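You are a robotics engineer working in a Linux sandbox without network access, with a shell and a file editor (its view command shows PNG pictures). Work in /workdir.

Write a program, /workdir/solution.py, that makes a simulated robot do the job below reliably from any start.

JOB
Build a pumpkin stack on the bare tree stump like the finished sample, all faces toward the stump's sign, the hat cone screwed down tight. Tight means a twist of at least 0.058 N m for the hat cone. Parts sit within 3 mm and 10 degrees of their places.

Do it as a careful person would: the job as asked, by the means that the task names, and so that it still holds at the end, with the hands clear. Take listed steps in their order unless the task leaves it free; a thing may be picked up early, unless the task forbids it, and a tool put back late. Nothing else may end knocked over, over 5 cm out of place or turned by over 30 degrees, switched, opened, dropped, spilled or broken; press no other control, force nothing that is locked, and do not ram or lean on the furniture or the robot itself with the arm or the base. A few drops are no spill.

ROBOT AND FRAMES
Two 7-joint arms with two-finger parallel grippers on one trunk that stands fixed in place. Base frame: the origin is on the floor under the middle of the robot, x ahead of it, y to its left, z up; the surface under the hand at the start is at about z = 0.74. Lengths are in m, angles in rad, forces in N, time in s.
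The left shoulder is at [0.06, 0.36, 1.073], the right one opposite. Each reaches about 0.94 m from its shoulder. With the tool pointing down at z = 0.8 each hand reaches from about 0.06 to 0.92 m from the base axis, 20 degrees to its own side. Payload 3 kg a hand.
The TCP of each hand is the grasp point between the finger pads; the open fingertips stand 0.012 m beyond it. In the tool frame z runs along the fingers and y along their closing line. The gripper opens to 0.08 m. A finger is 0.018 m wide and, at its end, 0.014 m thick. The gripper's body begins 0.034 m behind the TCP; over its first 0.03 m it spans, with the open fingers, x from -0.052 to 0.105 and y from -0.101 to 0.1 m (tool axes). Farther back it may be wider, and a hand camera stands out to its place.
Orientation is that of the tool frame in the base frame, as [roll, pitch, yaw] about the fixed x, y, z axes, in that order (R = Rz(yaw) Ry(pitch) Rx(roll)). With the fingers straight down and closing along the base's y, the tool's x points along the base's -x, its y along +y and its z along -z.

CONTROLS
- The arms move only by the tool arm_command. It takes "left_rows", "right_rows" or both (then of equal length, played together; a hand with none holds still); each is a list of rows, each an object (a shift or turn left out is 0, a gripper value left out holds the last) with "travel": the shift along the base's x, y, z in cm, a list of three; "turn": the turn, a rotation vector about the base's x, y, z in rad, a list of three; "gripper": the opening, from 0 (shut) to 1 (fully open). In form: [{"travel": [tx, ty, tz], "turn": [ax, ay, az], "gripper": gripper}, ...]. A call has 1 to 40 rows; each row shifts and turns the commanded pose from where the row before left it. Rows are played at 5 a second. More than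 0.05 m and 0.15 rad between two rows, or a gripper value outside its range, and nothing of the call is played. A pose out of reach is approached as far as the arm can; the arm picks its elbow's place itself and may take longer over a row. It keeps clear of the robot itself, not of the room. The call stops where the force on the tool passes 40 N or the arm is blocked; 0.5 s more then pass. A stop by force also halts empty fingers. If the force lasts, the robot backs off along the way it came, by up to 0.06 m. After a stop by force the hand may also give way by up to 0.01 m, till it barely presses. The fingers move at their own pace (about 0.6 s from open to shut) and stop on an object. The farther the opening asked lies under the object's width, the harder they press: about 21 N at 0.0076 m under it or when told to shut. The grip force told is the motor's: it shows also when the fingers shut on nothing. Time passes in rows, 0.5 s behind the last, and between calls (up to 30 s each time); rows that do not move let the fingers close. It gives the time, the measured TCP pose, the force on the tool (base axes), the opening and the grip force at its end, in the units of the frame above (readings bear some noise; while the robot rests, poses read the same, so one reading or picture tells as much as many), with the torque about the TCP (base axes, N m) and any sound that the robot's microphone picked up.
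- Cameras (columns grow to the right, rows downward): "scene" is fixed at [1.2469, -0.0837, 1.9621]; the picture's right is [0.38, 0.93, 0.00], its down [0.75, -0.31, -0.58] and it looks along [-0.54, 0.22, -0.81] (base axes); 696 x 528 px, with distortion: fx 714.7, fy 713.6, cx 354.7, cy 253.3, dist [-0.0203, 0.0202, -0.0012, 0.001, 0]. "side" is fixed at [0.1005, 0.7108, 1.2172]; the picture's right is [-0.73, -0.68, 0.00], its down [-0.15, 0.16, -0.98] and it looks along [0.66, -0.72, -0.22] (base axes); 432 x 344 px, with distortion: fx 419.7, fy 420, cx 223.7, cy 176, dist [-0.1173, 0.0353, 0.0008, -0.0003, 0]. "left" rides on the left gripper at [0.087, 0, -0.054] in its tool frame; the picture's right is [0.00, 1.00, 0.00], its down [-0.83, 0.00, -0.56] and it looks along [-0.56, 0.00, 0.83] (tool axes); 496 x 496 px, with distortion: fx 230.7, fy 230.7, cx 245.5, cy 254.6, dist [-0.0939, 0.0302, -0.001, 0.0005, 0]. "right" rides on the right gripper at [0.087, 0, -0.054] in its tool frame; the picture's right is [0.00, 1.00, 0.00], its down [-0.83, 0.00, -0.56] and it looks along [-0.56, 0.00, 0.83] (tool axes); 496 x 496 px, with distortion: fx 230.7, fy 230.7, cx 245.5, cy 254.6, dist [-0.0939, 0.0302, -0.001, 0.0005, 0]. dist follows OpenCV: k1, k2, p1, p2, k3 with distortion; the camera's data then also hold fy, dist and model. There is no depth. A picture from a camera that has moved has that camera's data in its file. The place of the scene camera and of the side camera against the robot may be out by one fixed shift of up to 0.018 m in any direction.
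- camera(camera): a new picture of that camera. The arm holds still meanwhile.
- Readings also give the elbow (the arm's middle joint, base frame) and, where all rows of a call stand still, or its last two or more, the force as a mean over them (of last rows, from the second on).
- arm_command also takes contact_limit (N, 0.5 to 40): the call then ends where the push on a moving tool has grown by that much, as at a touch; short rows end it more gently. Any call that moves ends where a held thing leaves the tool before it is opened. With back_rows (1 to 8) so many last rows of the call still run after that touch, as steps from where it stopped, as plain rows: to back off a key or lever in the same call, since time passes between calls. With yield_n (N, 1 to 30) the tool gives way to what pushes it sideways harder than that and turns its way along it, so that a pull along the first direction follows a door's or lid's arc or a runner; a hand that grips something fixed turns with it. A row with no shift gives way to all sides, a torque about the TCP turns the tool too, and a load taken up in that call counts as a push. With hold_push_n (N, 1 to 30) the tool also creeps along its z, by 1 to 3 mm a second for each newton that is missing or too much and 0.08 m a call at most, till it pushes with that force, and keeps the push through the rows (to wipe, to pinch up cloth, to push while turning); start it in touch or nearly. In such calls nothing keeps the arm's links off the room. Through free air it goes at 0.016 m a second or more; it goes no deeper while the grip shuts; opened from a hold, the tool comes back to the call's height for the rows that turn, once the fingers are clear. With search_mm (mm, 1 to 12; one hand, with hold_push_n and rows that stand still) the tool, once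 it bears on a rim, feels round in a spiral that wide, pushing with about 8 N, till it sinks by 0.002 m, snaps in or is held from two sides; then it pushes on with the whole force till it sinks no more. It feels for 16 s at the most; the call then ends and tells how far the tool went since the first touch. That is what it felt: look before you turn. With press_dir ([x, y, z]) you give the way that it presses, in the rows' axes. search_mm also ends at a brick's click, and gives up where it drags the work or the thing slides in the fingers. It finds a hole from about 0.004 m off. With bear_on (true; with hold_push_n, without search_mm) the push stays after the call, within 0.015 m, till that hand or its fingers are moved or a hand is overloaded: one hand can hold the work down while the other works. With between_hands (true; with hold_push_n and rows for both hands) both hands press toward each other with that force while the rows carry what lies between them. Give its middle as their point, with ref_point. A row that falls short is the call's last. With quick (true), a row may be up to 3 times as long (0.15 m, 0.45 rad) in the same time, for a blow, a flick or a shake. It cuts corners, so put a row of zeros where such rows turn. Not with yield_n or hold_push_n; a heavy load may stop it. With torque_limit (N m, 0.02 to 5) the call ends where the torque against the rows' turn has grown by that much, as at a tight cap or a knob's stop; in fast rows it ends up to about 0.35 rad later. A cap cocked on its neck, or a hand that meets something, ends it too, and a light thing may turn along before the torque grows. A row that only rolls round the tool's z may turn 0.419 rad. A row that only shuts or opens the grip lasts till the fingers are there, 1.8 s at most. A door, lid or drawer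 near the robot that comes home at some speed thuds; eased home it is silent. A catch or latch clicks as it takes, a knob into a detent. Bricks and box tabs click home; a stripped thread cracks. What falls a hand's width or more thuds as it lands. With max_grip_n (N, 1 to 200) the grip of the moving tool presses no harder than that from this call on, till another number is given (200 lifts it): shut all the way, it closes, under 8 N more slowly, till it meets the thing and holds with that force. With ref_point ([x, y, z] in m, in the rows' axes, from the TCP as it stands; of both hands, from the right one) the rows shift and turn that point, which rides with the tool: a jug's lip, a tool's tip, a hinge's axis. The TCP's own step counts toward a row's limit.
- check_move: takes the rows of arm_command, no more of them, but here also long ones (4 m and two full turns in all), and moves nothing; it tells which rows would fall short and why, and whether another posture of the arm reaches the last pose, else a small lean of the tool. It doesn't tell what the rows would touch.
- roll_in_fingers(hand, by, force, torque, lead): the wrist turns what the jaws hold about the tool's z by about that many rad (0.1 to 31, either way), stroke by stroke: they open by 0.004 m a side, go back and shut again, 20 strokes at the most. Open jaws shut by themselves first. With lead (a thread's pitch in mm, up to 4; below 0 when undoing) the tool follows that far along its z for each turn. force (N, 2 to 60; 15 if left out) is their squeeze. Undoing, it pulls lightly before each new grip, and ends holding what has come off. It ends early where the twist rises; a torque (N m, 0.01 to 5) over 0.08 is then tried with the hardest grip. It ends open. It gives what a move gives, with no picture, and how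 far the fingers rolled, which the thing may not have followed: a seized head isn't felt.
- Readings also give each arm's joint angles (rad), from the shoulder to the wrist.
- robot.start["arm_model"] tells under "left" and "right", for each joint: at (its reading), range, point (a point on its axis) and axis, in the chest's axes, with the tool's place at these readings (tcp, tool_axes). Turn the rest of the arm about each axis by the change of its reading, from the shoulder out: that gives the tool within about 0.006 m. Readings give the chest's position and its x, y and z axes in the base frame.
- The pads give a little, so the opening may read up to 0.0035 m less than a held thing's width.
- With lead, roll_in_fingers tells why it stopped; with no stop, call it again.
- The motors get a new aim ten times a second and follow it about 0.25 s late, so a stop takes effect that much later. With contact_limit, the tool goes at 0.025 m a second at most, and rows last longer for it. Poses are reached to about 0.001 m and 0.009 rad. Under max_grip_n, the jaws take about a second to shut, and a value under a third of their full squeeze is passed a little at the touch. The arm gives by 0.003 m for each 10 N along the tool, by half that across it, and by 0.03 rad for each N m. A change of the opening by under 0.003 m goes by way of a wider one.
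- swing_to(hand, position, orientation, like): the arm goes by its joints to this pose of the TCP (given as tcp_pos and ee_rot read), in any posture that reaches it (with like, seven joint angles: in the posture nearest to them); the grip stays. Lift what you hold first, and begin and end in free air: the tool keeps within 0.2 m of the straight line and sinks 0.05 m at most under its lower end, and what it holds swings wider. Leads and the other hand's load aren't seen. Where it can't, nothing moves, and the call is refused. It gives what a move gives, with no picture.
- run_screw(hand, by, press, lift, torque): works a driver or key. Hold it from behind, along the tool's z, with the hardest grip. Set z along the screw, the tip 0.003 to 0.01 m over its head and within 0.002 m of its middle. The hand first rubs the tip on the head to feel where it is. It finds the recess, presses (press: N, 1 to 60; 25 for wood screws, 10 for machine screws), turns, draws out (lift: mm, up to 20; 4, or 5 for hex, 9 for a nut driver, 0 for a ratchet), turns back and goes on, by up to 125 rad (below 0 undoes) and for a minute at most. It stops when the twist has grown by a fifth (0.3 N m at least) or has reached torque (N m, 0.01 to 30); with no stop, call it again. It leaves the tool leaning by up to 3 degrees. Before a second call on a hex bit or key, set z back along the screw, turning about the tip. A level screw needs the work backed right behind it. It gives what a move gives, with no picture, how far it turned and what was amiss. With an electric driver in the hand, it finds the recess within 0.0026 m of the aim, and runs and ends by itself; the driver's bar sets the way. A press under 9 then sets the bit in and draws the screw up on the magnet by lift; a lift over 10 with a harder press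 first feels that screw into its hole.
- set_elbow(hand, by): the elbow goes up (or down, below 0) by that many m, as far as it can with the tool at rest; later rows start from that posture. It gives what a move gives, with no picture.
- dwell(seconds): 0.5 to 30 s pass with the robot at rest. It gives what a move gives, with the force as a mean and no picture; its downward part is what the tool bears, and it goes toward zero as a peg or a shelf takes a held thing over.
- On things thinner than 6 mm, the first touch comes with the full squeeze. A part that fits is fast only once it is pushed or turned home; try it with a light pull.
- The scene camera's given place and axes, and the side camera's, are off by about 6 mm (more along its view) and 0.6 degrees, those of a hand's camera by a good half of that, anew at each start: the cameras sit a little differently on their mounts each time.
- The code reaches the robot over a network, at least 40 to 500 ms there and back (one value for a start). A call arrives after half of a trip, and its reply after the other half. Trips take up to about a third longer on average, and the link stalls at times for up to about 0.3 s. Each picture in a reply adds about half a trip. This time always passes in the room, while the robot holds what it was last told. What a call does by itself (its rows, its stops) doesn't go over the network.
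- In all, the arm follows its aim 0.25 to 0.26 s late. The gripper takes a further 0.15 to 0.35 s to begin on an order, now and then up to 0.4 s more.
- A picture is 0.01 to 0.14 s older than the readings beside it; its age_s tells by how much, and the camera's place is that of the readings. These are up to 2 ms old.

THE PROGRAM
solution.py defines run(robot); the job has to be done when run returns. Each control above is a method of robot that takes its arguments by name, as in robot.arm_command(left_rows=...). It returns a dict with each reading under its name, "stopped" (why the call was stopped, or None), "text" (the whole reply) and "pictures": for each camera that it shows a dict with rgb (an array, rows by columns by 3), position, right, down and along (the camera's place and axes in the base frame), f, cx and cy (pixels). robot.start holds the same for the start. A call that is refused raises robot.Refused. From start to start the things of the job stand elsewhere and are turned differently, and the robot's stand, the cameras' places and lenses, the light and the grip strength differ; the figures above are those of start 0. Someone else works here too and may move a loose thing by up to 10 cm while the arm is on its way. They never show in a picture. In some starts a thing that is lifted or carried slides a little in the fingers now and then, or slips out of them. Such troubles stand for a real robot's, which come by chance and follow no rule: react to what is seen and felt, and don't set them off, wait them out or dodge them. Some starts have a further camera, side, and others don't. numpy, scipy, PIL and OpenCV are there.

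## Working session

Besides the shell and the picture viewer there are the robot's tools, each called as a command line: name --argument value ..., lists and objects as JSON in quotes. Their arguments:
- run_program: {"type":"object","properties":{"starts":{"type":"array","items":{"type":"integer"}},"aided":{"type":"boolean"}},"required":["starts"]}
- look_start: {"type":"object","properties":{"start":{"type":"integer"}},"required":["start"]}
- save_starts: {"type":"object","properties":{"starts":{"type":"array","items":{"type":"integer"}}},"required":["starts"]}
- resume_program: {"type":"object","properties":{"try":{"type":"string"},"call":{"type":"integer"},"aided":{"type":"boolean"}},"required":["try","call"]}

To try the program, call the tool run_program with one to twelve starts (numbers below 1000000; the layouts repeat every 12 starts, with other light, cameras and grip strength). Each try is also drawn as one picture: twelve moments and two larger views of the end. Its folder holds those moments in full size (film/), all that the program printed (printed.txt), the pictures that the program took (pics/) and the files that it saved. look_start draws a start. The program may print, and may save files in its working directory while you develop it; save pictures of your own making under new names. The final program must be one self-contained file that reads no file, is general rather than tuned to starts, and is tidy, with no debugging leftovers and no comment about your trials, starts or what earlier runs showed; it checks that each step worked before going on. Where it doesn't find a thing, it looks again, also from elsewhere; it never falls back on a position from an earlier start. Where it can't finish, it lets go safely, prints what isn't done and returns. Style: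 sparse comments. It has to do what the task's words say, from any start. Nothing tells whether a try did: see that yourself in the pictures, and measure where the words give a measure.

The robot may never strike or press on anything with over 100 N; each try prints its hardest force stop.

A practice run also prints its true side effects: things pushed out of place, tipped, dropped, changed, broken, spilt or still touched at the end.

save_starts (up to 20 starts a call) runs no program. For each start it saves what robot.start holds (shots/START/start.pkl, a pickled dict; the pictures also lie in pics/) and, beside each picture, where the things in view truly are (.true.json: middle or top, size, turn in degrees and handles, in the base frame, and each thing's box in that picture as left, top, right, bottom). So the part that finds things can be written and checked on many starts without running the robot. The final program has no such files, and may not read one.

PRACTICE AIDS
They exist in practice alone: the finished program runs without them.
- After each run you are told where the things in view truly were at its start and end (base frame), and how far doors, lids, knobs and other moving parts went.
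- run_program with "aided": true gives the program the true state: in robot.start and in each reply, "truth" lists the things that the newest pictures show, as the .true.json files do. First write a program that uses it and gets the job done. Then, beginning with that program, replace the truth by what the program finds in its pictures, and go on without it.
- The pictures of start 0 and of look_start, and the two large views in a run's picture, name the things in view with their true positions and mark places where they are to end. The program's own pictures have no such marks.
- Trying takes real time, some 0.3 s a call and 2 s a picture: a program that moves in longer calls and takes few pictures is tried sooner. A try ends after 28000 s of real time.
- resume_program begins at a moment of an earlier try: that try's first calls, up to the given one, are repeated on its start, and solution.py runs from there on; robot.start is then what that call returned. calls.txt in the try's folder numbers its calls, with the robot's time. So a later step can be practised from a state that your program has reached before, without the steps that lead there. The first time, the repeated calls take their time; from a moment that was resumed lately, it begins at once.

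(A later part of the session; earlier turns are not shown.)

run_program --starts '[0,1,2,3,4,5,6,7,8,9,10,11]' --aided true

```text
start 0: the program ran to its end; ended at 476 s after 177 calls; force stops 0; side effects: none; picture: runs/008_start0/film.png
truly, at the start (base frame, m): bare tree stump middle [0.744, 0.213, 0.959], turned -123.0 degrees; large pumpkin head middle [0.902, 0.217, 0.9], turned -137.0 degrees; middle pumpkin head middle [0.673, 0.132, 0.897], turned 96.0 degrees; small pumpkin head middle [0.65, 0.343, 0.894], turned -156.0 degrees; hat brim middle [0.589, 0.278, 0.887], turned -142.0 degrees; hat cone middle [0.822, 0.123, 0.905], turned 122.0 degrees; notebook middle [0.449, 0.59, 0.886], turned 135.0 degrees; folded green t-shirt middle [0.863, -0.258, 0.77], turned -134.0 degrees
truly, at the end (base frame, m): bare tree stump middle [0.733, 0.242, 0.959], turned -119.0 degrees; large pumpkin head middle [0.733, 0.242, 0.93], turned -113.0 degrees; middle pumpkin head middle [0.733, 0.242, 0.967], turned -122.0 degrees; small pumpkin head middle [0.733, 0.242, 0.998], turned -119.0 degrees; hat brim middle [0.733, 0.242, 1.02], turned -119.0 degrees; hat cone middle [0.733, 0.242, 1.052], turned 114.0 degrees; finished sample stack middle [0.799, 0.41, 0.979], turned -45.0 degrees; top white drawer tower drawer middle [0.761, 0.266, 0.729], slid to 0.0 (shut 0.0, open 0.304); notebook middle [0.449, 0.59, 0.886], turned 135.0 degrees; top drawer middle [0.443, 0.585, 0.729], slid to 0.0 (shut 0.0, open 0.304)
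truly, parts that move: top white drawer tower drawer slides from 0 (shut) to 304 (open) mm: 0 at the start, 0 to 0 on the way, 0 at the end; second white drawer tower drawer slides from 0 (shut) to 304 (open) mm: 0 at the start, 0 to 0 on the way, 0 at the end; top drawer slides from 0 (shut) to 304 (open) mm: 0 at the start, 0 to 0 on the way, 0 at the end
the hand met something at the brim
t 476 calls 177

start 1: the program ran to its end; ended at 404 s after 169 calls; force stops 0; side effects: none; picture: runs/008_start1/film.png
truly, at the start (base frame, m): bare tree stump middle [0.737, 0.268, 0.959], turned -47.0 degrees; large pumpkin head middle [0.658, 0.344, 0.9], turned -113.0 degrees; middle pumpkin head middle [0.783, 0.113, 0.897], turned 137.0 degrees; small pumpkin head middle [0.729, 0.057, 0.894], turned -132.0 degrees; hat brim middle [0.633, 0.191, 0.887], turned -12.0 degrees; hat cone middle [0.884, 0.297, 0.905], turned -84.0 degrees; notebook middle [0.449, 0.59, 0.886], turned 135.0 degrees
truly, at the end (base frame, m): bare tree stump middle [0.734, 0.27, 0.959], turned -47.0 degrees; large pumpkin head middle [0.735, 0.269, 0.93], turned -47.0 degrees; middle pumpkin head middle [0.734, 0.27, 0.967], turned -47.0 degrees; small pumpkin head middle [0.734, 0.27, 0.998], turned -47.0 degrees; hat brim middle [0.734, 0.27, 1.02], turned -47.0 degrees; hat cone middle [0.884, 0.297, 0.905], turned -84.0 degrees; finished sample stack middle [0.799, 0.41, 0.979], turned -45.0 degrees
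truly, parts that move: top drawer slides from 0 (shut) to 304 (open) mm: 0 at the start, 0 to 0 on the way, 0 at the end; top white drawer tower drawer slides from 0 (shut) to 304 (open) mm: 0 at the start, 0 to 0 on the way, 0 at the end; second white drawer tower drawer slides from 0 (shut) to 304 (open) mm: 0 at the start, 0 to 0 on the way, 0 at the end
the purple is not where it was
the stump is nowhere to be seen
the stump is nowhere to be seen
the stump is nowhere to be seen
the stump is nowhere to be seen
the stump is nowhere to be seen
Not done: too many setbacks
t 404 calls 169

start 2: the program ran to its end; ended at 390 s after 159 calls; force stops 0; side effects: none; picture: runs/008_start2/film.png
truly, at the start (base frame, m): bare tree stump middle [0.481, -0.368, 0.959], turned -122.0 degrees; large pumpkin head middle [0.592, -0.214, 0.9], turned 106.0 degrees; middle pumpkin head middle [0.464, -0.477, 0.897], turned -179.0 degrees; small pumpkin head middle [0.659, -0.393, 0.894], turned 174.0 degrees; hat brim middle [0.467, -0.215, 0.887], turned 146.0 degrees; hat cone middle [0.552, -0.475, 0.905], turned -179.0 degrees; notebook middle [0.585, 0.1, 0.886], turned 90.0 degrees; finished sample stack middle [0.705, -0.275, 0.979], turned -90.0 degrees
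truly, at the end (base frame, m): bare tree stump middle [0.483, -0.369, 0.959], turned -119.0 degrees; large pumpkin head middle [0.482, -0.368, 0.93], turned -120.0 degrees; middle pumpkin head middle [0.482, -0.369, 0.967], turned -120.0 degrees; small pumpkin head middle [0.482, -0.368, 0.998], turned -119.0 degrees; hat brim middle [0.483, -0.368, 1.02], turned 151.0 degrees; hat cone middle [0.483, -0.369, 1.052], turned 173.0 degrees; finished sample stack middle [0.705, -0.275, 0.979], turned -90.0 degrees; top white drawer tower drawer middle [0.577, -0.35, 0.729], slid to 0.0 (shut 0.0, open 0.304)
truly, parts that move: top white drawer tower drawer slides from 0 (shut) to 304 (open) mm: 0 at the start, 0 to 0 on the way, 0 at the end; top drawer slides from 0 (shut) to 304 (open) mm: 0 at the start, 0 to 0 on the way, 0 at the end; second white drawer tower drawer slides from 0 (shut) to 304 (open) mm: 0 at the start, 0 to 0 on the way, 0 at the end
t 390 calls 159

start 3: the program ran to its end; ended at 454 s after 173 calls; force stops 0; side effects: none; picture: runs/008_start3/film.png
truly, at the start (base frame, m): bare tree stump middle [0.565, -0.363, 0.959], turned -82.0 degrees; large pumpkin head middle [0.572, -0.22, 0.9], turned -88.0 degrees; middle pumpkin head middle [0.652, -0.257, 0.897], turned 139.0 degrees; small pumpkin head middle [0.466, -0.392, 0.894], turned -125.0 degrees; hat brim middle [0.556, -0.477, 0.887], turned -175.0 degrees; hat cone middle [0.7, -0.415, 0.905], turned -19.0 degrees; notebook middle [0.635, 0.1, 0.886], turned 90.0 degrees; finished sample stack middle [0.755, -0.275, 0.979], turned -90.0 degrees
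truly, at the end (base frame, m): bare tree stump middle [0.566, -0.365, 0.959], turned -79.0 degrees; large pumpkin head middle [0.565, -0.365, 0.93], turned -79.0 degrees; middle pumpkin head middle [0.565, -0.365, 0.967], turned -79.0 degrees; small pumpkin head middle [0.565, -0.365, 0.998], turned -79.0 degrees; hat brim middle [0.565, -0.365, 1.02], turned -169.0 degrees; hat cone middle [0.566, -0.365, 1.052], turned -21.0 degrees; finished sample stack middle [0.755, -0.275, 0.979], turned -90.0 degrees; top white drawer tower drawer middle [0.627, -0.35, 0.729], slid to 0.0 (shut 0.0, open 0.304)
truly, parts that move: top white drawer tower drawer slides from 0 (shut) to 304 (open) mm: 0 at the start, 0 to 0 on the way, 0 at the end; top drawer slides from 0 (shut) to 304 (open) mm: 0 at the start, 0 to 0 on the way, 0 at the end; second white drawer tower drawer slides from 0 (shut) to 304 (open) mm: 0 at the start, 0 to 0 on the way, 0 at the end
the orange is not where it was
t 454 calls 173

start 4: the program ran to its end; ended at 406 s after 153 calls; force stops 0; side effects: none; picture: runs/008_start4/film.png
truly, at the start (base frame, m): bare tree stump middle [0.638, 0.159, 0.959], turned -128.0 degrees; large pumpkin head middle [0.636, 0.362, 0.9], turned -135.0 degrees; middle pumpkin head middle [0.734, 0.044, 0.897], turned 38.0 degrees; small pumpkin head middle [0.83, 0.145, 0.894], turned -35.0 degrees; hat brim middle [0.716, 0.258, 0.887], turned -142.0 degrees; hat cone middle [0.903, 0.235, 0.905], turned 37.0 degrees; finished sample stack middle [0.764, 0.375, 0.979], turned -45.0 degrees; notebook middle [0.414, 0.555, 0.886], turned 135.0 degrees
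truly, at the end (base frame, m): bare tree stump middle [0.643, 0.155, 0.959], turned -114.0 degrees; large pumpkin head middle [0.643, 0.155, 0.93], turned -114.0 degrees; middle pumpkin head middle [0.643, 0.155, 0.967], turned -114.0 degrees; small pumpkin head middle [0.643, 0.155, 0.998], turned -114.0 degrees; hat brim middle [0.643, 0.155, 1.02], turned -114.0 degrees; hat cone middle [0.643, 0.155, 1.052], turned 31.0 degrees; finished sample stack middle [0.764, 0.375, 0.979], turned -45.0 degrees; top white drawer tower drawer middle [0.726, 0.231, 0.729], slid to 0.0 (shut 0.0, open 0.304); notebook middle [0.414, 0.555, 0.886], turned 135.0 degrees
truly, parts that move: top white drawer tower drawer slides from 0 (shut) to 304 (open) mm: 0 at the start, 0 to 0 on the way, 0 at the end; top drawer slides from 0 (shut) to 304 (open) mm: 0 at the start, 0 to 0 on the way, 0 at the end; second white drawer tower drawer slides from 0 (shut) to 304 (open) mm: 0 at the start, 0 to 0 on the way, 0 at the end
t 406 calls 153

start 5: the program ran to its end; ended at 389 s after 150 calls; force stops 0; side effects: none; picture: runs/008_start5/film.png
truly, at the start (base frame, m): bare tree stump middle [0.541, -0.318, 0.959], turned -81.0 degrees; large pumpkin head middle [0.577, -0.169, 0.9], turned -65.0 degrees; middle pumpkin head middle [0.45, -0.433, 0.897], turned -32.0 degrees; small pumpkin head middle [0.451, -0.171, 0.894], turned 180.0 degrees; hat brim middle [0.57, -0.428, 0.887], turned -72.0 degrees; hat cone middle [0.443, -0.231, 0.905], turned -36.0 degrees; notebook middle [0.585, 0.15, 0.886], turned 90.0 degrees
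truly, at the end (base frame, m): bare tree stump middle [0.544, -0.316, 0.959], turned -68.0 degrees; large pumpkin head middle [0.545, -0.316, 0.93], turned -68.0 degrees; middle pumpkin head middle [0.544, -0.316, 0.967], turned -68.0 degrees; small pumpkin head middle [0.544, -0.316, 0.998], turned -68.0 degrees; hat brim middle [0.544, -0.316, 1.02], turned -68.0 degrees; hat cone middle [0.544, -0.316, 1.052], turned -24.0 degrees; finished sample stack middle [0.705, -0.225, 0.979], turned -90.0 degrees; top white drawer tower drawer middle [0.577, -0.3, 0.729], slid to 0.0 (shut 0.0, open 0.304)
truly, parts that move: top white drawer tower drawer slides from 0 (shut) to 304 (open) mm: 0 at the start, 0 to 0 on the way, 0 at the end; top drawer slides from 0 (shut) to 304 (open) mm: 0 at the start, 0 to 0 on the way, 0 at the end; second white drawer tower drawer slides from 0 (shut) to 304 (open) mm: 0 at the start, 0 to 0 on the way, 0 at the end
t 389 calls 150

start 6: the program ran to its end; ended at 427 s after 148 calls; force stops 1, the hardest at 40 N; side effects: none; picture: runs/008_start6/film.png
truly, at the start (base frame, m): bare tree stump middle [0.629, 0.159, 0.959], turned -99.0 degrees; large pumpkin head middle [0.836, 0.228, 0.9], turned -173.0 degrees; middle pumpkin head middle [0.668, 0.369, 0.897], turned -135.0 degrees; small pumpkin head middle [0.704, 0.268, 0.894], turned 20.0 degrees; hat brim middle [0.782, 0.112, 0.887], turned 104.0 degrees; hat cone middle [0.922, 0.301, 0.905], turned 116.0 degrees; notebook middle [0.449, 0.59, 0.886], turned 135.0 degrees; finished sample stack middle [0.799, 0.41, 0.979], turned -45.0 degrees
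truly, at the end (base frame, m): bare tree stump middle [0.629, 0.16, 0.959], turned -100.0 degrees; large pumpkin head middle [0.629, 0.16, 0.93], turned -100.0 degrees; middle pumpkin head middle [0.629, 0.16, 0.967], turned -100.0 degrees; small pumpkin head middle [0.629, 0.16, 0.998], turned -100.0 degrees; hat brim middle [0.784, 0.11, 0.887], turned 104.0 degrees; hat cone middle [0.629, 0.16, 1.052], turned 110.0 degrees; top white drawer tower drawer middle [0.761, 0.266, 0.729], slid to 0.0 (shut 0.0, open 0.304); finished sample stack middle [0.799, 0.41, 0.979], turned -45.0 degrees
truly, parts that move: top white drawer tower drawer slides from 0 (shut) to 304 (open) mm: 0 at the start, 0 to 0 on the way, 0 at the end; top drawer slides from 0 (shut) to 304 (open) mm: 0 at the start, 0 to 0 on the way, 0 at the end; second white drawer tower drawer slides from 0 (shut) to 304 (open) mm: 0 at the start, 0 to 0 on the way, 0 at the end
t 425 calls 148

start 7: the program ran to its end; ended at 411 s after 167 calls; force stops 0; side effects: none; picture: runs/008_start7/film.png
truly, at the start (base frame, m): bare tree stump middle [0.646, 0.158, 0.959], turned 87.0 degrees; large pumpkin head middle [0.566, 0.267, 0.9], turned 89.0 degrees; middle pumpkin head middle [0.776, 0.102, 0.897], turned -24.0 degrees; small pumpkin head middle [0.753, 0.21, 0.894], turned 62.0 degrees; hat brim middle [0.83, 0.271, 0.887], turned -51.0 degrees; hat cone middle [0.918, 0.249, 0.905], turned -28.0 degrees; finished sample stack middle [0.764, 0.375, 0.979], turned -45.0 degrees; notebook middle [0.414, 0.555, 0.886], turned 135.0 degrees
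truly, at the end (base frame, m): bare tree stump middle [0.632, 0.141, 0.959], turned 89.0 degrees; large pumpkin head middle [0.632, 0.142, 0.93], turned 89.0 degrees; middle pumpkin head middle [0.632, 0.141, 0.967], turned 91.0 degrees; small pumpkin head middle [0.632, 0.142, 0.998], turned 90.0 degrees; hat brim middle [0.632, 0.141, 1.02], turned -90.0 degrees; hat cone middle [0.632, 0.141, 1.052], turned -37.0 degrees; finished sample stack middle [0.764, 0.375, 0.979], turned -45.0 degrees; top white drawer tower drawer middle [0.726, 0.231, 0.729], slid to 0.0 (shut 0.0, open 0.304)
truly, parts that move: top white drawer tower drawer slides from 0 (shut) to 304 (open) mm: 0 at the start, 0 to 0 on the way, 0 at the end; top drawer slides from 0 (shut) to 304 (open) mm: 0 at the start, 0 to 0 on the way, 0 at the end; second white drawer tower drawer slides from 0 (shut) to 304 (open) mm: 0 at the start, 0 to 0 on the way, 0 at the end
the hand met something at the stump
t 410 calls 167

start 8: the program ran to its end; ended at 163 s after 73 calls; force stops 0; side effects: none; picture: runs/008_start8/film.png
truly, at the start (base frame, m): bare tree stump middle [0.851, 0.274, 0.959], turned -22.0 degrees; large pumpkin head middle [0.649, 0.371, 0.9], turned -42.0 degrees; middle pumpkin head middle [0.648, 0.269, 0.897], turned -53.0 degrees; small pumpkin head middle [0.595, 0.317, 0.894], turned -29.0 degrees; hat brim middle [0.789, 0.173, 0.887], turned -136.0 degrees; hat cone middle [0.716, 0.394, 0.905], turned 126.0 degrees; notebook middle [0.484, 0.626, 0.886], turned 135.0 degrees; finished sample stack middle [0.834, 0.445, 0.979], turned -45.0 degrees; top drawer middle [0.479, 0.62, 0.729], slid to 0.0 (shut 0.0, open 0.304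)
truly, at the end (base frame, m): bare tree stump middle [0.851, 0.274, 0.959], turned -22.0 degrees; large pumpkin head middle [0.649, 0.371, 0.9], turned -42.0 degrees; middle pumpkin head middle [0.648, 0.269, 0.897], turned -53.0 degrees; small pumpkin head middle [0.595, 0.317, 0.894], turned -29.0 degrees; hat brim middle [0.789, 0.173, 0.887], turned -136.0 degrees; hat cone middle [0.716, 0.394, 0.905], turned 126.0 degrees; finished sample stack middle [0.834, 0.445, 0.979], turned -45.0 degrees
truly, parts that move: top drawer slides from 0 (shut) to 304 (open) mm: 0 at the start, 0 to 0 on the way, 0 at the end
the orange is nowhere to be seen
the orange is nowhere to be seen
the orange is nowhere to be seen
the orange is nowhere to be seen
the orange is nowhere to be seen
a move was cut short (None)
Not done: too many setbacks
t 163 calls 73

start 9: the program ran to its end; ended at 448 s after 167 calls; force stops 0; side effects: none; picture: runs/008_start9/film.png
truly, at the start (base frame, m): bare tree stump middle [0.746, 0.257, 0.959], turned -48.0 degrees; large pumpkin head middle [0.65, 0.349, 0.9], turned -126.0 degrees; middle pumpkin head middle [0.727, 0.115, 0.897], turned 108.0 degrees; small pumpkin head middle [0.585, 0.263, 0.894], turned -100.0 degrees; hat brim middle [0.879, 0.319, 0.887], turned -125.0 degrees; hat cone middle [0.809, 0.175, 0.905], turned 46.0 degrees; notebook middle [0.414, 0.626, 0.886], turned 135.0 degrees; finished sample stack middle [0.764, 0.445, 0.979], turned -45.0 degrees
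truly, at the end (base frame, m): bare tree stump middle [0.717, 0.285, 0.959], turned -45.0 degrees; large pumpkin head middle [0.717, 0.285, 0.93], turned -47.0 degrees; middle pumpkin head middle [0.717, 0.285, 0.967], turned -43.0 degrees; small pumpkin head middle [0.717, 0.285, 0.998], turned -45.0 degrees; hat brim middle [0.717, 0.285, 1.02], turned -138.0 degrees; hat cone middle [0.717, 0.285, 1.052], turned 52.0 degrees; finished sample stack middle [0.764, 0.445, 0.979], turned -45.0 degrees; top white drawer tower drawer middle [0.726, 0.302, 0.729], slid to 0.0 (shut 0.0, open 0.304)
truly, parts that move: top white drawer tower drawer slides from 0 (shut) to 304 (open) mm: 0 at the start, 0 to 0 on the way, 0 at the end; top drawer slides from 0 (shut) to 304 (open) mm: 0 at the start, 0 to 0 on the way, 0 at the end; second white drawer tower drawer slides from 0 (shut) to 304 (open) mm: 0 at the start, 0 to 0 on the way, 0 at the end
t 448 calls 167

start 10: the program ran to its end; ended at 315 s after 115 calls; force stops 1, the hardest at 40 N; side effects: none; picture: runs/008_start10/film.png
truly, at the start (base frame, m): bare tree stump middle [0.529, -0.333, 0.959], turned 82.0 degrees; large pumpkin head middle [0.567, -0.219, 0.9], turned -48.0 degrees; middle pumpkin head middle [0.655, -0.32, 0.897], turned 172.0 degrees; small pumpkin head middle [0.46, -0.225, 0.894], turned 168.0 degrees; hat brim middle [0.674, -0.437, 0.887], turned 85.0 degrees; hat cone middle [0.658, -0.253, 0.905], turned 5.0 degrees; notebook middle [0.635, 0.15, 0.886], turned 90.0 degrees; finished sample stack middle [0.755, -0.225, 0.979], turned -90.0 degrees
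truly, at the end (base frame, m): bare tree stump middle [0.495, -0.393, 0.959], turned 83.0 degrees; large pumpkin head middle [0.496, -0.12, 0.9], turned 146.0 degrees; middle pumpkin head middle [0.655, -0.32, 0.897], turned 172.0 degrees; small pumpkin head middle [0.46, -0.225, 0.894], turned 168.0 degrees; hat brim middle [0.674, -0.437, 0.887], turned 85.0 degrees; hat cone middle [0.658, -0.253, 0.905], turned 5.0 degrees; finished sample stack middle [0.755, -0.225, 0.979], turned -90.0 degrees; notebook middle [0.635, 0.15, 0.886], turned 90.0 degrees
truly, parts that move: top white drawer tower drawer slides from 0 (shut) to 304 (open) mm: 0 at the start, 0 to 0 on the way, 0 at the end; second white drawer tower drawer slides from 0 (shut) to 304 (open) mm: 0 at the start, 0 to 0 on the way, 0 at the end; top drawer slides from 0 (shut) to 304 (open) mm: 0 at the start, 0 to 0 on the way, 0 at the end
a move was cut short (stopped in row 14 (right hand): the force on the tool passed its limit at 40 N (the readings are from after the stop); the commanded pose is now the measured one)
a move was cut short (stopped in row 8 (right hand): the held thing left the tool; the commanded pose is now the measured one)
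Not done: too many setbacks
t 315 calls 115

start 11: the program ran to its end; ended at 384 s after 145 calls; force stops 0; side effects: none; picture: runs/008_start11/film.png
truly, at the start (base frame, m): bare tree stump middle [0.514, -0.337, 0.959], turned 91.0 degrees; large pumpkin head middle [0.433, -0.206, 0.9], turned 30.0 degrees; middle pumpkin head middle [0.554, -0.237, 0.897], turned -172.0 degrees; small pumpkin head middle [0.689, -0.399, 0.894], turned 30.0 degrees; hat brim middle [0.496, -0.436, 0.887], turned -2.0 degrees; hat cone middle [0.424, -0.279, 0.905], turned 7.0 degrees; notebook middle [0.585, 0.15, 0.886], turned 90.0 degrees; finished sample stack middle [0.705, -0.225, 0.979], turned -90.0 degrees
truly, at the end (base frame, m): bare tree stump middle [0.516, -0.338, 0.959], turned 95.0 degrees; large pumpkin head middle [0.516, -0.338, 0.93], turned 95.0 degrees; middle pumpkin head middle [0.516, -0.338, 0.967], turned 95.0 degrees; small pumpkin head middle [0.516, -0.338, 0.998], turned 95.0 degrees; hat brim middle [0.516, -0.338, 1.02], turned 5.0 degrees; hat cone middle [0.516, -0.338, 1.052], turned 2.0 degrees; finished sample stack middle [0.705, -0.225, 0.979], turned -90.0 degrees; top white drawer tower drawer middle [0.577, -0.3, 0.729], slid to 0.0 (shut 0.0, open 0.304)
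truly, parts that move: top white drawer tower drawer slides from 0 (shut) to 304 (open) mm: 0 at the start, 0 to 0 on the way, 0 at the end; top drawer slides from 0 (shut) to 304 (open) mm: 0 at the start, 0 to 0 on the way, 0 at the end; second white drawer tower drawer slides from 0 (shut) to 304 (open) mm: 0 at the start, 0 to 0 on the way, 0 at the end
t 383 calls 145
```

```bash
cd /workdir; cat mk.sh; wc -l src/*.py; cat src/a_base.py src/b_things.py src/c_view.py
```

```text
cd /workdir; cat src/[a-y]_*.py > solution.py; [ "$1" = final ] || cat src/z_debug.py >> solution.py; python -m py_compile solution.py; wc -l solution.py
   71 src/a_base.py
  106 src/b_things.py
  153 src/c_view.py
  163 src/d_scene.py
  133 src/e_arm.py
  187 src/f_plan.py
  269 src/g_job.py
   54 src/z_debug.py
 1136 total
import itertools

import cv2
import numpy as np
from scipy import ndimage
from scipy.spatial.transform import Rotation as Rot

TAU = 2 * np.pi
UP = np.array([0.0, 0.0, 1.0])
ROUND = np.radians(np.arange(360.0))


def wrap(angle, period=TAU):
    return (angle + period / 2) % period - period / 2


def norm(v):
    return np.linalg.norm(v, axis=-1)


def unit(v):
    return v / (norm(v)[..., None] + 1e-12)


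def dot(a, b):
    return np.einsum("...i,...i", a, b)


def heading(angle):
    return np.stack([np.cos(angle), np.sin(angle), np.zeros_like(angle)], -1)


def bearing(v):
    return np.arctan2(v[..., 1], v[..., 0])


def turned(rotvec):
    return Rot.from_rotvec(rotvec).as_matrix()


def grid(*ranges):
    return np.stack(np.meshgrid(*ranges, indexing="ij"), -1).reshape(-1, len(ranges))


class Frame:
    def __init__(self, at, axes=np.eye(3)):
        self.at, self.axes = np.array(at, float), axes

    def __matmul__(self, inner):
        return Frame(self.outer(inner.at), self.axes @ inner.axes)

    def inverse(self):
        return Frame(-self.at @ self.axes, self.axes.T)

    def outer(self, points):
        return points @ self.axes.T + self.at

    def inner(self, points):
        return (points - self.at) @ self.axes

    def nudged(self, twist):
        return self @ Frame(twist[:3], turned(twist[3:]))

    def facing(self, yaw):
        return Frame(self.at, turned(UP * yaw))

    @property
    def yaw(self):
        return bearing(self.axes[:, 0])


POST_TOP, STUD_TOP = 0.146, 0.158
DARK = (-0.35, -0.35, -0.3)
# Range of hue in degrees, range of saturation, least relative step at the rim.
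PAINTS = {"orange": (8, 29, 0.66, 1, 0.2), "green": (70, 140, 0.3, 1, 0.2), "purple": (240, 305, 0.25, 1, 0.2),
          "brim": (37, 68, 0.28, 1, 0.25), "stump": (23, 42, 0.3, 0.72, 0.1), "cone": (0, 360, 0, 0.5, 0.5),
          "wall": (22, 45, 0.2, 0.62, 0)}


def ring(radius, z, count=48):
    return heading(np.linspace(0, TAU, count, endpoint=False)) * radius + UP * z


def lathe(*profile):
    return np.concatenate([ring(radius, z) for radius, z in profile])


def square(width, *levels):
    return grid([-width / 2, width / 2], [-width / 2, width / 2], levels)


def balls(size, z, radius=0.0, count=1):
    return np.c_[ring(radius, z, count), np.full(count, size)]


class Thing:
    """A shape round the z axis with its foot at the origin and its front toward x.

    Outlines are convex point sets, each with the colour step from outside to inside it; later
    ones cover earlier ones. The bulk is a set of balls that blocks sight and motion.
    """

    def __init__(self, name, height, grip_height, grip_width, outlines, bulk, painted=0, folds=1):
        self.name, self.height, self.grip_height, self.grip_width = name, height, grip_height, grip_width
        self.outlines, self.bulk = outlines, np.concatenate(bulk)
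        self.painted, self.step = outlines[painted]
        self.radius, self.twins = outlines[0][0][:, 0].max(), ROUND[::360 // folds]
        self.seat, self.frame, self.views, self.front_known = 0.0, None, [], False

    def put(self, frame):
        self.frame, self.views = frame, []

    def middle(self):
        return self.frame.outer(UP * self.height / 2)


class Pumpkin(Thing):
    def __init__(self, name, radius, height, step, hole_step):
        def girth(u):
            return radius * (1 - 0.3 * abs(u) ** 2.66)

        u = np.sin(np.linspace(-1.4, 1.4, 15)) / np.sin(1.4)
        outlines = [(lathe(*zip(girth(u), (1 + u) * height / 2)), step), (square(0.0087, height), hole_step)]
        super().__init__(name, height, max(height / 2 + 0.002, 0.0175), 2 * radius, outlines, [balls(radius, height / 2)])
        u = np.linspace(-0.1, 0.65, 12)[:, None]
        self.skin = np.stack([ring(girth(v), (1 + v) * height / 2, 360) for v in u[:, 0]])
        self.front = (u > 0) & (abs(abs(wrap(ROUND)) - 0.335) < 0.22 * (1 - u / 0.55))

    def marked(self, colours, seen):
        paint = np.maximum(colours @ self.step, 0)
        paint = np.where(seen, paint, np.median(paint[seen]))
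        return 2 * (1 - (paint + 2) / (ndimage.grey_closing(paint, (1, 41), mode="wrap") + 2))


class Stump(Thing):
    def __init__(self):
        outlines = [(lathe((0.0497, 0), (0.0426, 0.03)), DARK), (lathe((0.0426, 0.03)), (1, 0, -1)),
                    (square(0.0078, 0.03, POST_TOP), DARK)]
        bulk = [balls(0.019, 0.013, 0.033, 12)] + [balls(0.0065, z) for z in np.linspace(0.03, 0.152, 13)]
        super().__init__("stump", 0.03, STUD_TOP + 0.003, 0.006, outlines, bulk, painted=1)
        z = np.array([0.005, 0.007, 0.009, 0.017, 0.019, 0.021])[:, None]
        self.skin = np.stack([ring(0.0497 - 0.237 * v, v, 360) for v in z[:, 0]])
        self.front = (z > 0.013) * np.clip(37.5 - np.degrees(abs(wrap(ROUND))), 0, 1)

    def marked(self, colours, seen):
        light = colours[..., 1:].mean(-1)
        bark = light[:3].min(0)
        rise = ndimage.grey_closing(np.where(seen, light - bark, 0), (1, 27), mode="wrap")
        return rise / np.maximum(ndimage.maximum_filter(rise, (1, 13), mode="wrap"), 1.6 * bark + 4)


def make_parts():
    brim = [(lathe((0.028, 0), (0.028, 0.004)), DARK), (lathe((0.0148, 0.004), (0.0148, 0.014)), (0.6, 0.4, -1)),
            (square(0.0086, 0.014), (-0.5, -0.5, 0.5))]
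    cone = [(lathe((0.0144, 0), (0.014, 0.0126), (0.0014, 0.05)), DARK)]
    return [Pumpkin("orange", 0.0276, 0.040, (1, -0.7, -0.3), (-0.6, -0.3, -0.1)),
            Pumpkin("green", 0.0234, 0.034, (-0.6, 1.2, -0.6), DARK),
            Pumpkin("purple", 0.0194, 0.029, (0.2, -1, 0.8), DARK),
            Thing("brim", 0.014, 0.0175, 0.029, brim, [balls(0.008, 0, 0.022, 10), balls(0.017, 0.003)], painted=1, folds=4),
            Thing("cone", 0.05, 0.018, 0.028, cone, [balls(0.016, 0.008), balls(0.011, 0.027), balls(0.007, 0.044)], folds=12)]


def stacked(things):
    """Give each thing its seat in the stack and return the whole stack as one thing."""
    outlines, bulk, seat = [], [], 0.0
    for thing in things:
        outlines += [(shape + UP * seat, step) for shape, step in thing.outlines if len(shape) > 8]
        bulk.append(thing.bulk + [0, 0, seat, 0.002])
        thing.seat, seat = seat, seat + thing.height
    return Thing("sample", seat, 0, 0, outlines, bulk)


def bulk_of(things):
    placed = [np.c_[t.frame.outer(t.bulk[:, :3]), t.bulk[:, 3]] for t in things if t.frame]
    return np.concatenate(placed + [np.zeros((0, 4))])


def past_hand(eye, points, width):
    """Whether points are seen past the fingers and the palm; all in the tool frame."""
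    way = points - eye
    cut = eye + way * (eye[0] / np.maximum(-way[..., :1], 1e-6))
    finger = (cut[..., 2] < 0.023) & (abs(abs(cut[..., 1]) - width / 2 - 0.015) < 0.021)
    return (points[..., 0] > 0.012) | ~(finger | (cut[..., 2] < -0.024))


def past_bulk(eye, points, bulk):
    way, centres = points - eye, bulk[:, :3] - eye
    along = unit(way) @ np.swapaxes(centres, -1, -2)
    nearest = np.clip(along, 0, norm(way)[..., None])
    return (dot(centres, centres)[..., None, :] + nearest * (nearest - 2 * along) > bulk[:, 3] ** 2).all(-1)


def painted(name, colours):
    hue, saturation, _ = cv2.cvtColor(colours.reshape(1, -1, 3), cv2.COLOR_RGB2HSV)[0].T
    low, high, pale, rich, _ = PAINTS[name]
    return ((hue >= low) & (hue <= high) & (saturation >= pale) & (saturation <= rich)).reshape(colours.shape[:-1])


class View:
    def __init__(self, picture, mount=np.zeros(6), tool=None, width=0.08):
        self.rgb = cv2.GaussianBlur(picture["rgb"].astype(np.float32), (0, 0), 0.5)
        axes = Rot.from_matrix(np.c_[picture["right"], picture["down"], picture["along"]]).as_matrix()
        self.given, self.mount, self.tool, self.width = Frame(picture["position"], axes), mount, tool, width
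        self.focus = np.array([picture["f"], picture.get("fy", picture["f"])])
        self.centre = np.array([picture["cx"], picture["cy"]])
        self.distortion = picture.get("dist", np.zeros(5))

    @property
    def eye(self):
        return self.given.nudged(self.mount)

    def project(self, points, mount_change=0):
        local = self.given.nudged(self.mount + mount_change).inner(points)
        x, y = (np.clip(local[..., k] / np.maximum(local[..., 2], 1e-4), -1.6, 1.6) for k in (0, 1))
        k1, k2, p1, p2, k3 = self.distortion
        r = np.minimum(x * x + y * y, 1.3 * dot(self.centre / self.focus, self.centre / self.focus))
        scale = 1 + r * (k1 + r * (k2 + r * k3)) + 2 * (p1 * y + p2 * x)
        return np.stack([x * scale + p2 * r, y * scale + p1 * r], -1) * self.focus + self.centre

    def sample(self, pixels):
        return cv2.remap(self.rgb, pixels.astype(np.float32), None, cv2.INTER_CUBIC, borderMode=cv2.BORDER_REPLICATE)

    def colours(self, points):
        pixels = np.clip(self.project(points).round().astype(int), 0, np.array(self.rgb.shape[1::-1]) - 1)
        return self.rgb[pixels[..., 1], pixels[..., 0]]

    def sees(self, points, bulk=np.zeros((0, 4))):
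        pixels, eye = self.project(points), self.eye.at
        seen = ((pixels > 4) & (pixels < np.array(self.rgb.shape[1::-1]) - 5)).all(-1)
        if self.tool:
            seen &= past_hand(self.tool.inner(eye), self.tool.inner(points), self.width)
        return seen & past_bulk(eye, points, bulk)

    def match(self, thing, feet, bulk, axes=np.eye(3)):
        """For each foot: the share of the thing's rim that shows its paint inside and not outside."""
        shape = thing.painted @ axes.T
        ray = unit(feet + shape.mean(0) - self.eye.at)
        across = unit(np.cross(ray, UP))
        spokes = ring(1, 0, 16)[:, :2] @ np.stack([across, np.cross(ray, across)], 1)
        corners = shape[::2][np.argmax(spokes @ shape[::2].T, -1)]
        rim = feet[:, None] + (2 * corners + np.roll(corners, 1, 1) + np.roll(corners, -1, 1)) / 4
        inside, outside = self.colours(rim - 0.0035 * spokes), self.colours(rim + 0.0045 * spokes)
        edge = (inside - outside) @ thing.step > PAINTS[thing.name][4] * inside.max(-1) + 3
        return (painted(thing.name, inside) & edge & self.sees(rim, bulk)).mean(1)

    def search(self, thing, feet, bulk):
        probes = feet[:, None] + ring(0.6 * thing.painted[:, 0].max(), thing.painted[:, 2].mean(), 4)
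        colours = self.colours(probes)
        likely = painted(thing.name, colours) & ((colours.max(-1) < 110) | (thing.name != "cone"))
        likely = np.flatnonzero(likely.sum(1) > 1)
        scores = np.zeros(len(feet))
        for k in range(0, len(likely), 1000):
            scores[likely[k:k + 1000]] = self.match(thing, feet[likely[k:k + 1000]], bulk)
        return scores

    def trace(self, thing, bulk, reach):
        """Points of the thing's outlines, the pixels where their edges show, and the edges' normals."""
        found, covers = [], []
        for shape, step in reversed(thing.outlines):
            flat = self.project(thing.frame.outer(shape))
            order = cv2.convexHull(flat.astype(np.float32), returnPoints=False)[:, 0]
            if len(order) < 3:
                continue
            after = np.roll(order, -1)
            lengths, normals = norm(flat[after] - flat[order]), unit((flat[after] - flat[order])[:, ::-1] * [1, -1])
            ends = np.cumsum(lengths)
            stations = np.arange(0, ends[-1], max(1.5, ends[-1] / 80))
            side = np.searchsorted(ends, stations).clip(0, len(ends) - 1)
            left = ends[side] - stations
            points = shape[after[side]] + (shape[order] - shape[after])[side] * (left / lengths[side])[:, None]
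            pixels, normal = self.project(thing.frame.outer(points)), normals[side]
            good = self.sees(thing.frame.outer(points), bulk)
            if len(shape) < 10:
                good &= np.minimum(left, lengths[side] - left) > 1.5
            for cover, offsets in covers:
                good &= (pixels @ cover.T - offsets).max(1) > 2.5
            covers.append((normals, dot(flat[order], normals)))
            shifts = np.arange(-reach - 1.5, reach + 1.6, 0.5)
            profile = self.sample(pixels[:, None] + normal[:, None] * shifts[:, None]) @ step
            fall, shifts = profile[:, :-4] - profile[:, 4:], shifts[3:-3]
            best = np.argmax(fall[:, 1:-1] * np.exp(-0.5 * (shifts / reach) ** 2), 1)
            before, peak, behind = (fall[np.arange(len(best)), best + k] for k in range(3))
            shift = shifts[best] + 0.25 * np.clip((before - behind) / np.minimum(before - 2 * peak + behind, -1e-6), -3, 3)
            found.append(np.c_[points, pixels + normal * shift[:, None], normal][good & (peak > 5)])
        return np.split(np.concatenate(found + [np.zeros((0, 7))]), [3, 5], 1)

    def front_votes(self, thing, bulk):
        """Evidence for each whole degree of yaw that the face or sign is there, and how much was on view."""
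        skin = thing.frame.outer(thing.skin)
        normals = unit(np.cross(np.roll(skin, -1, 1) - np.roll(skin, 1, 1), np.gradient(skin, axis=0)))
        weight = sharpness(self.eye.at, skin, normals) * self.sees(skin, bulk)
        if not weight.any():
            return np.zeros((2, 360))
        marked = np.clip(thing.marked(self.sample(self.project(skin)), weight > 0), 0, 1)
        spectrum = np.fft.rfft([weight * (2 * marked - 1), weight]) * np.fft.rfft(thing.front / thing.front.sum()).conj()
        return np.fft.irfft(spectrum.sum(1))


def sharpness(eye, points, normals):
    way = eye - points
    return np.clip((dot(unit(way), normals) - 0.25) * 0.3 / np.maximum(norm(way), 0.15), 0, 1)


def fit(sights, modes, reaches):
    """Shift the camera's mount and the things until their outlines lie on the edges in the views.

    sights lists (thing, views, bulk that may hide it); each mode holds a twist, one standard
    deviation long, for the mount and for each thing.
    """
    def misses(step):
        mount, *twists = np.tensordot(step, modes, 1)
        return np.concatenate([dot(view.project(sights[k][0].frame.nudged(twists[k]).outer(points), mount) - pixels, normals)
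                               for k, view, (points, pixels, normals) in edges])

    total, identity = np.zeros(len(modes)), np.eye(len(modes))
    for reach in reaches:
        edges = [(k, view, view.trace(thing, bulk, reach)) for k, (thing, views, bulk) in enumerate(sights) for view in views]
        step, miss = 0 * total, misses(0 * total)
        slopes = np.stack([(misses(0.01 * mode) - miss) / 0.01 for mode in identity], 1)
        for _ in range(10):
            weighted = slopes.T / (1 + ((miss + slopes @ step) / (0.25 * reach)) ** 2)
            step = -np.linalg.solve(weighted @ slopes + identity, weighted @ miss + total)
        total += step
        mount, *twists = np.tensordot(step, modes, 1)
        edges[0][1].mount += mount
        for (thing, _, _), twist in zip(sights, twists):
            thing.frame = thing.frame.nudged(twist)
    return miss + slopes @ step
```

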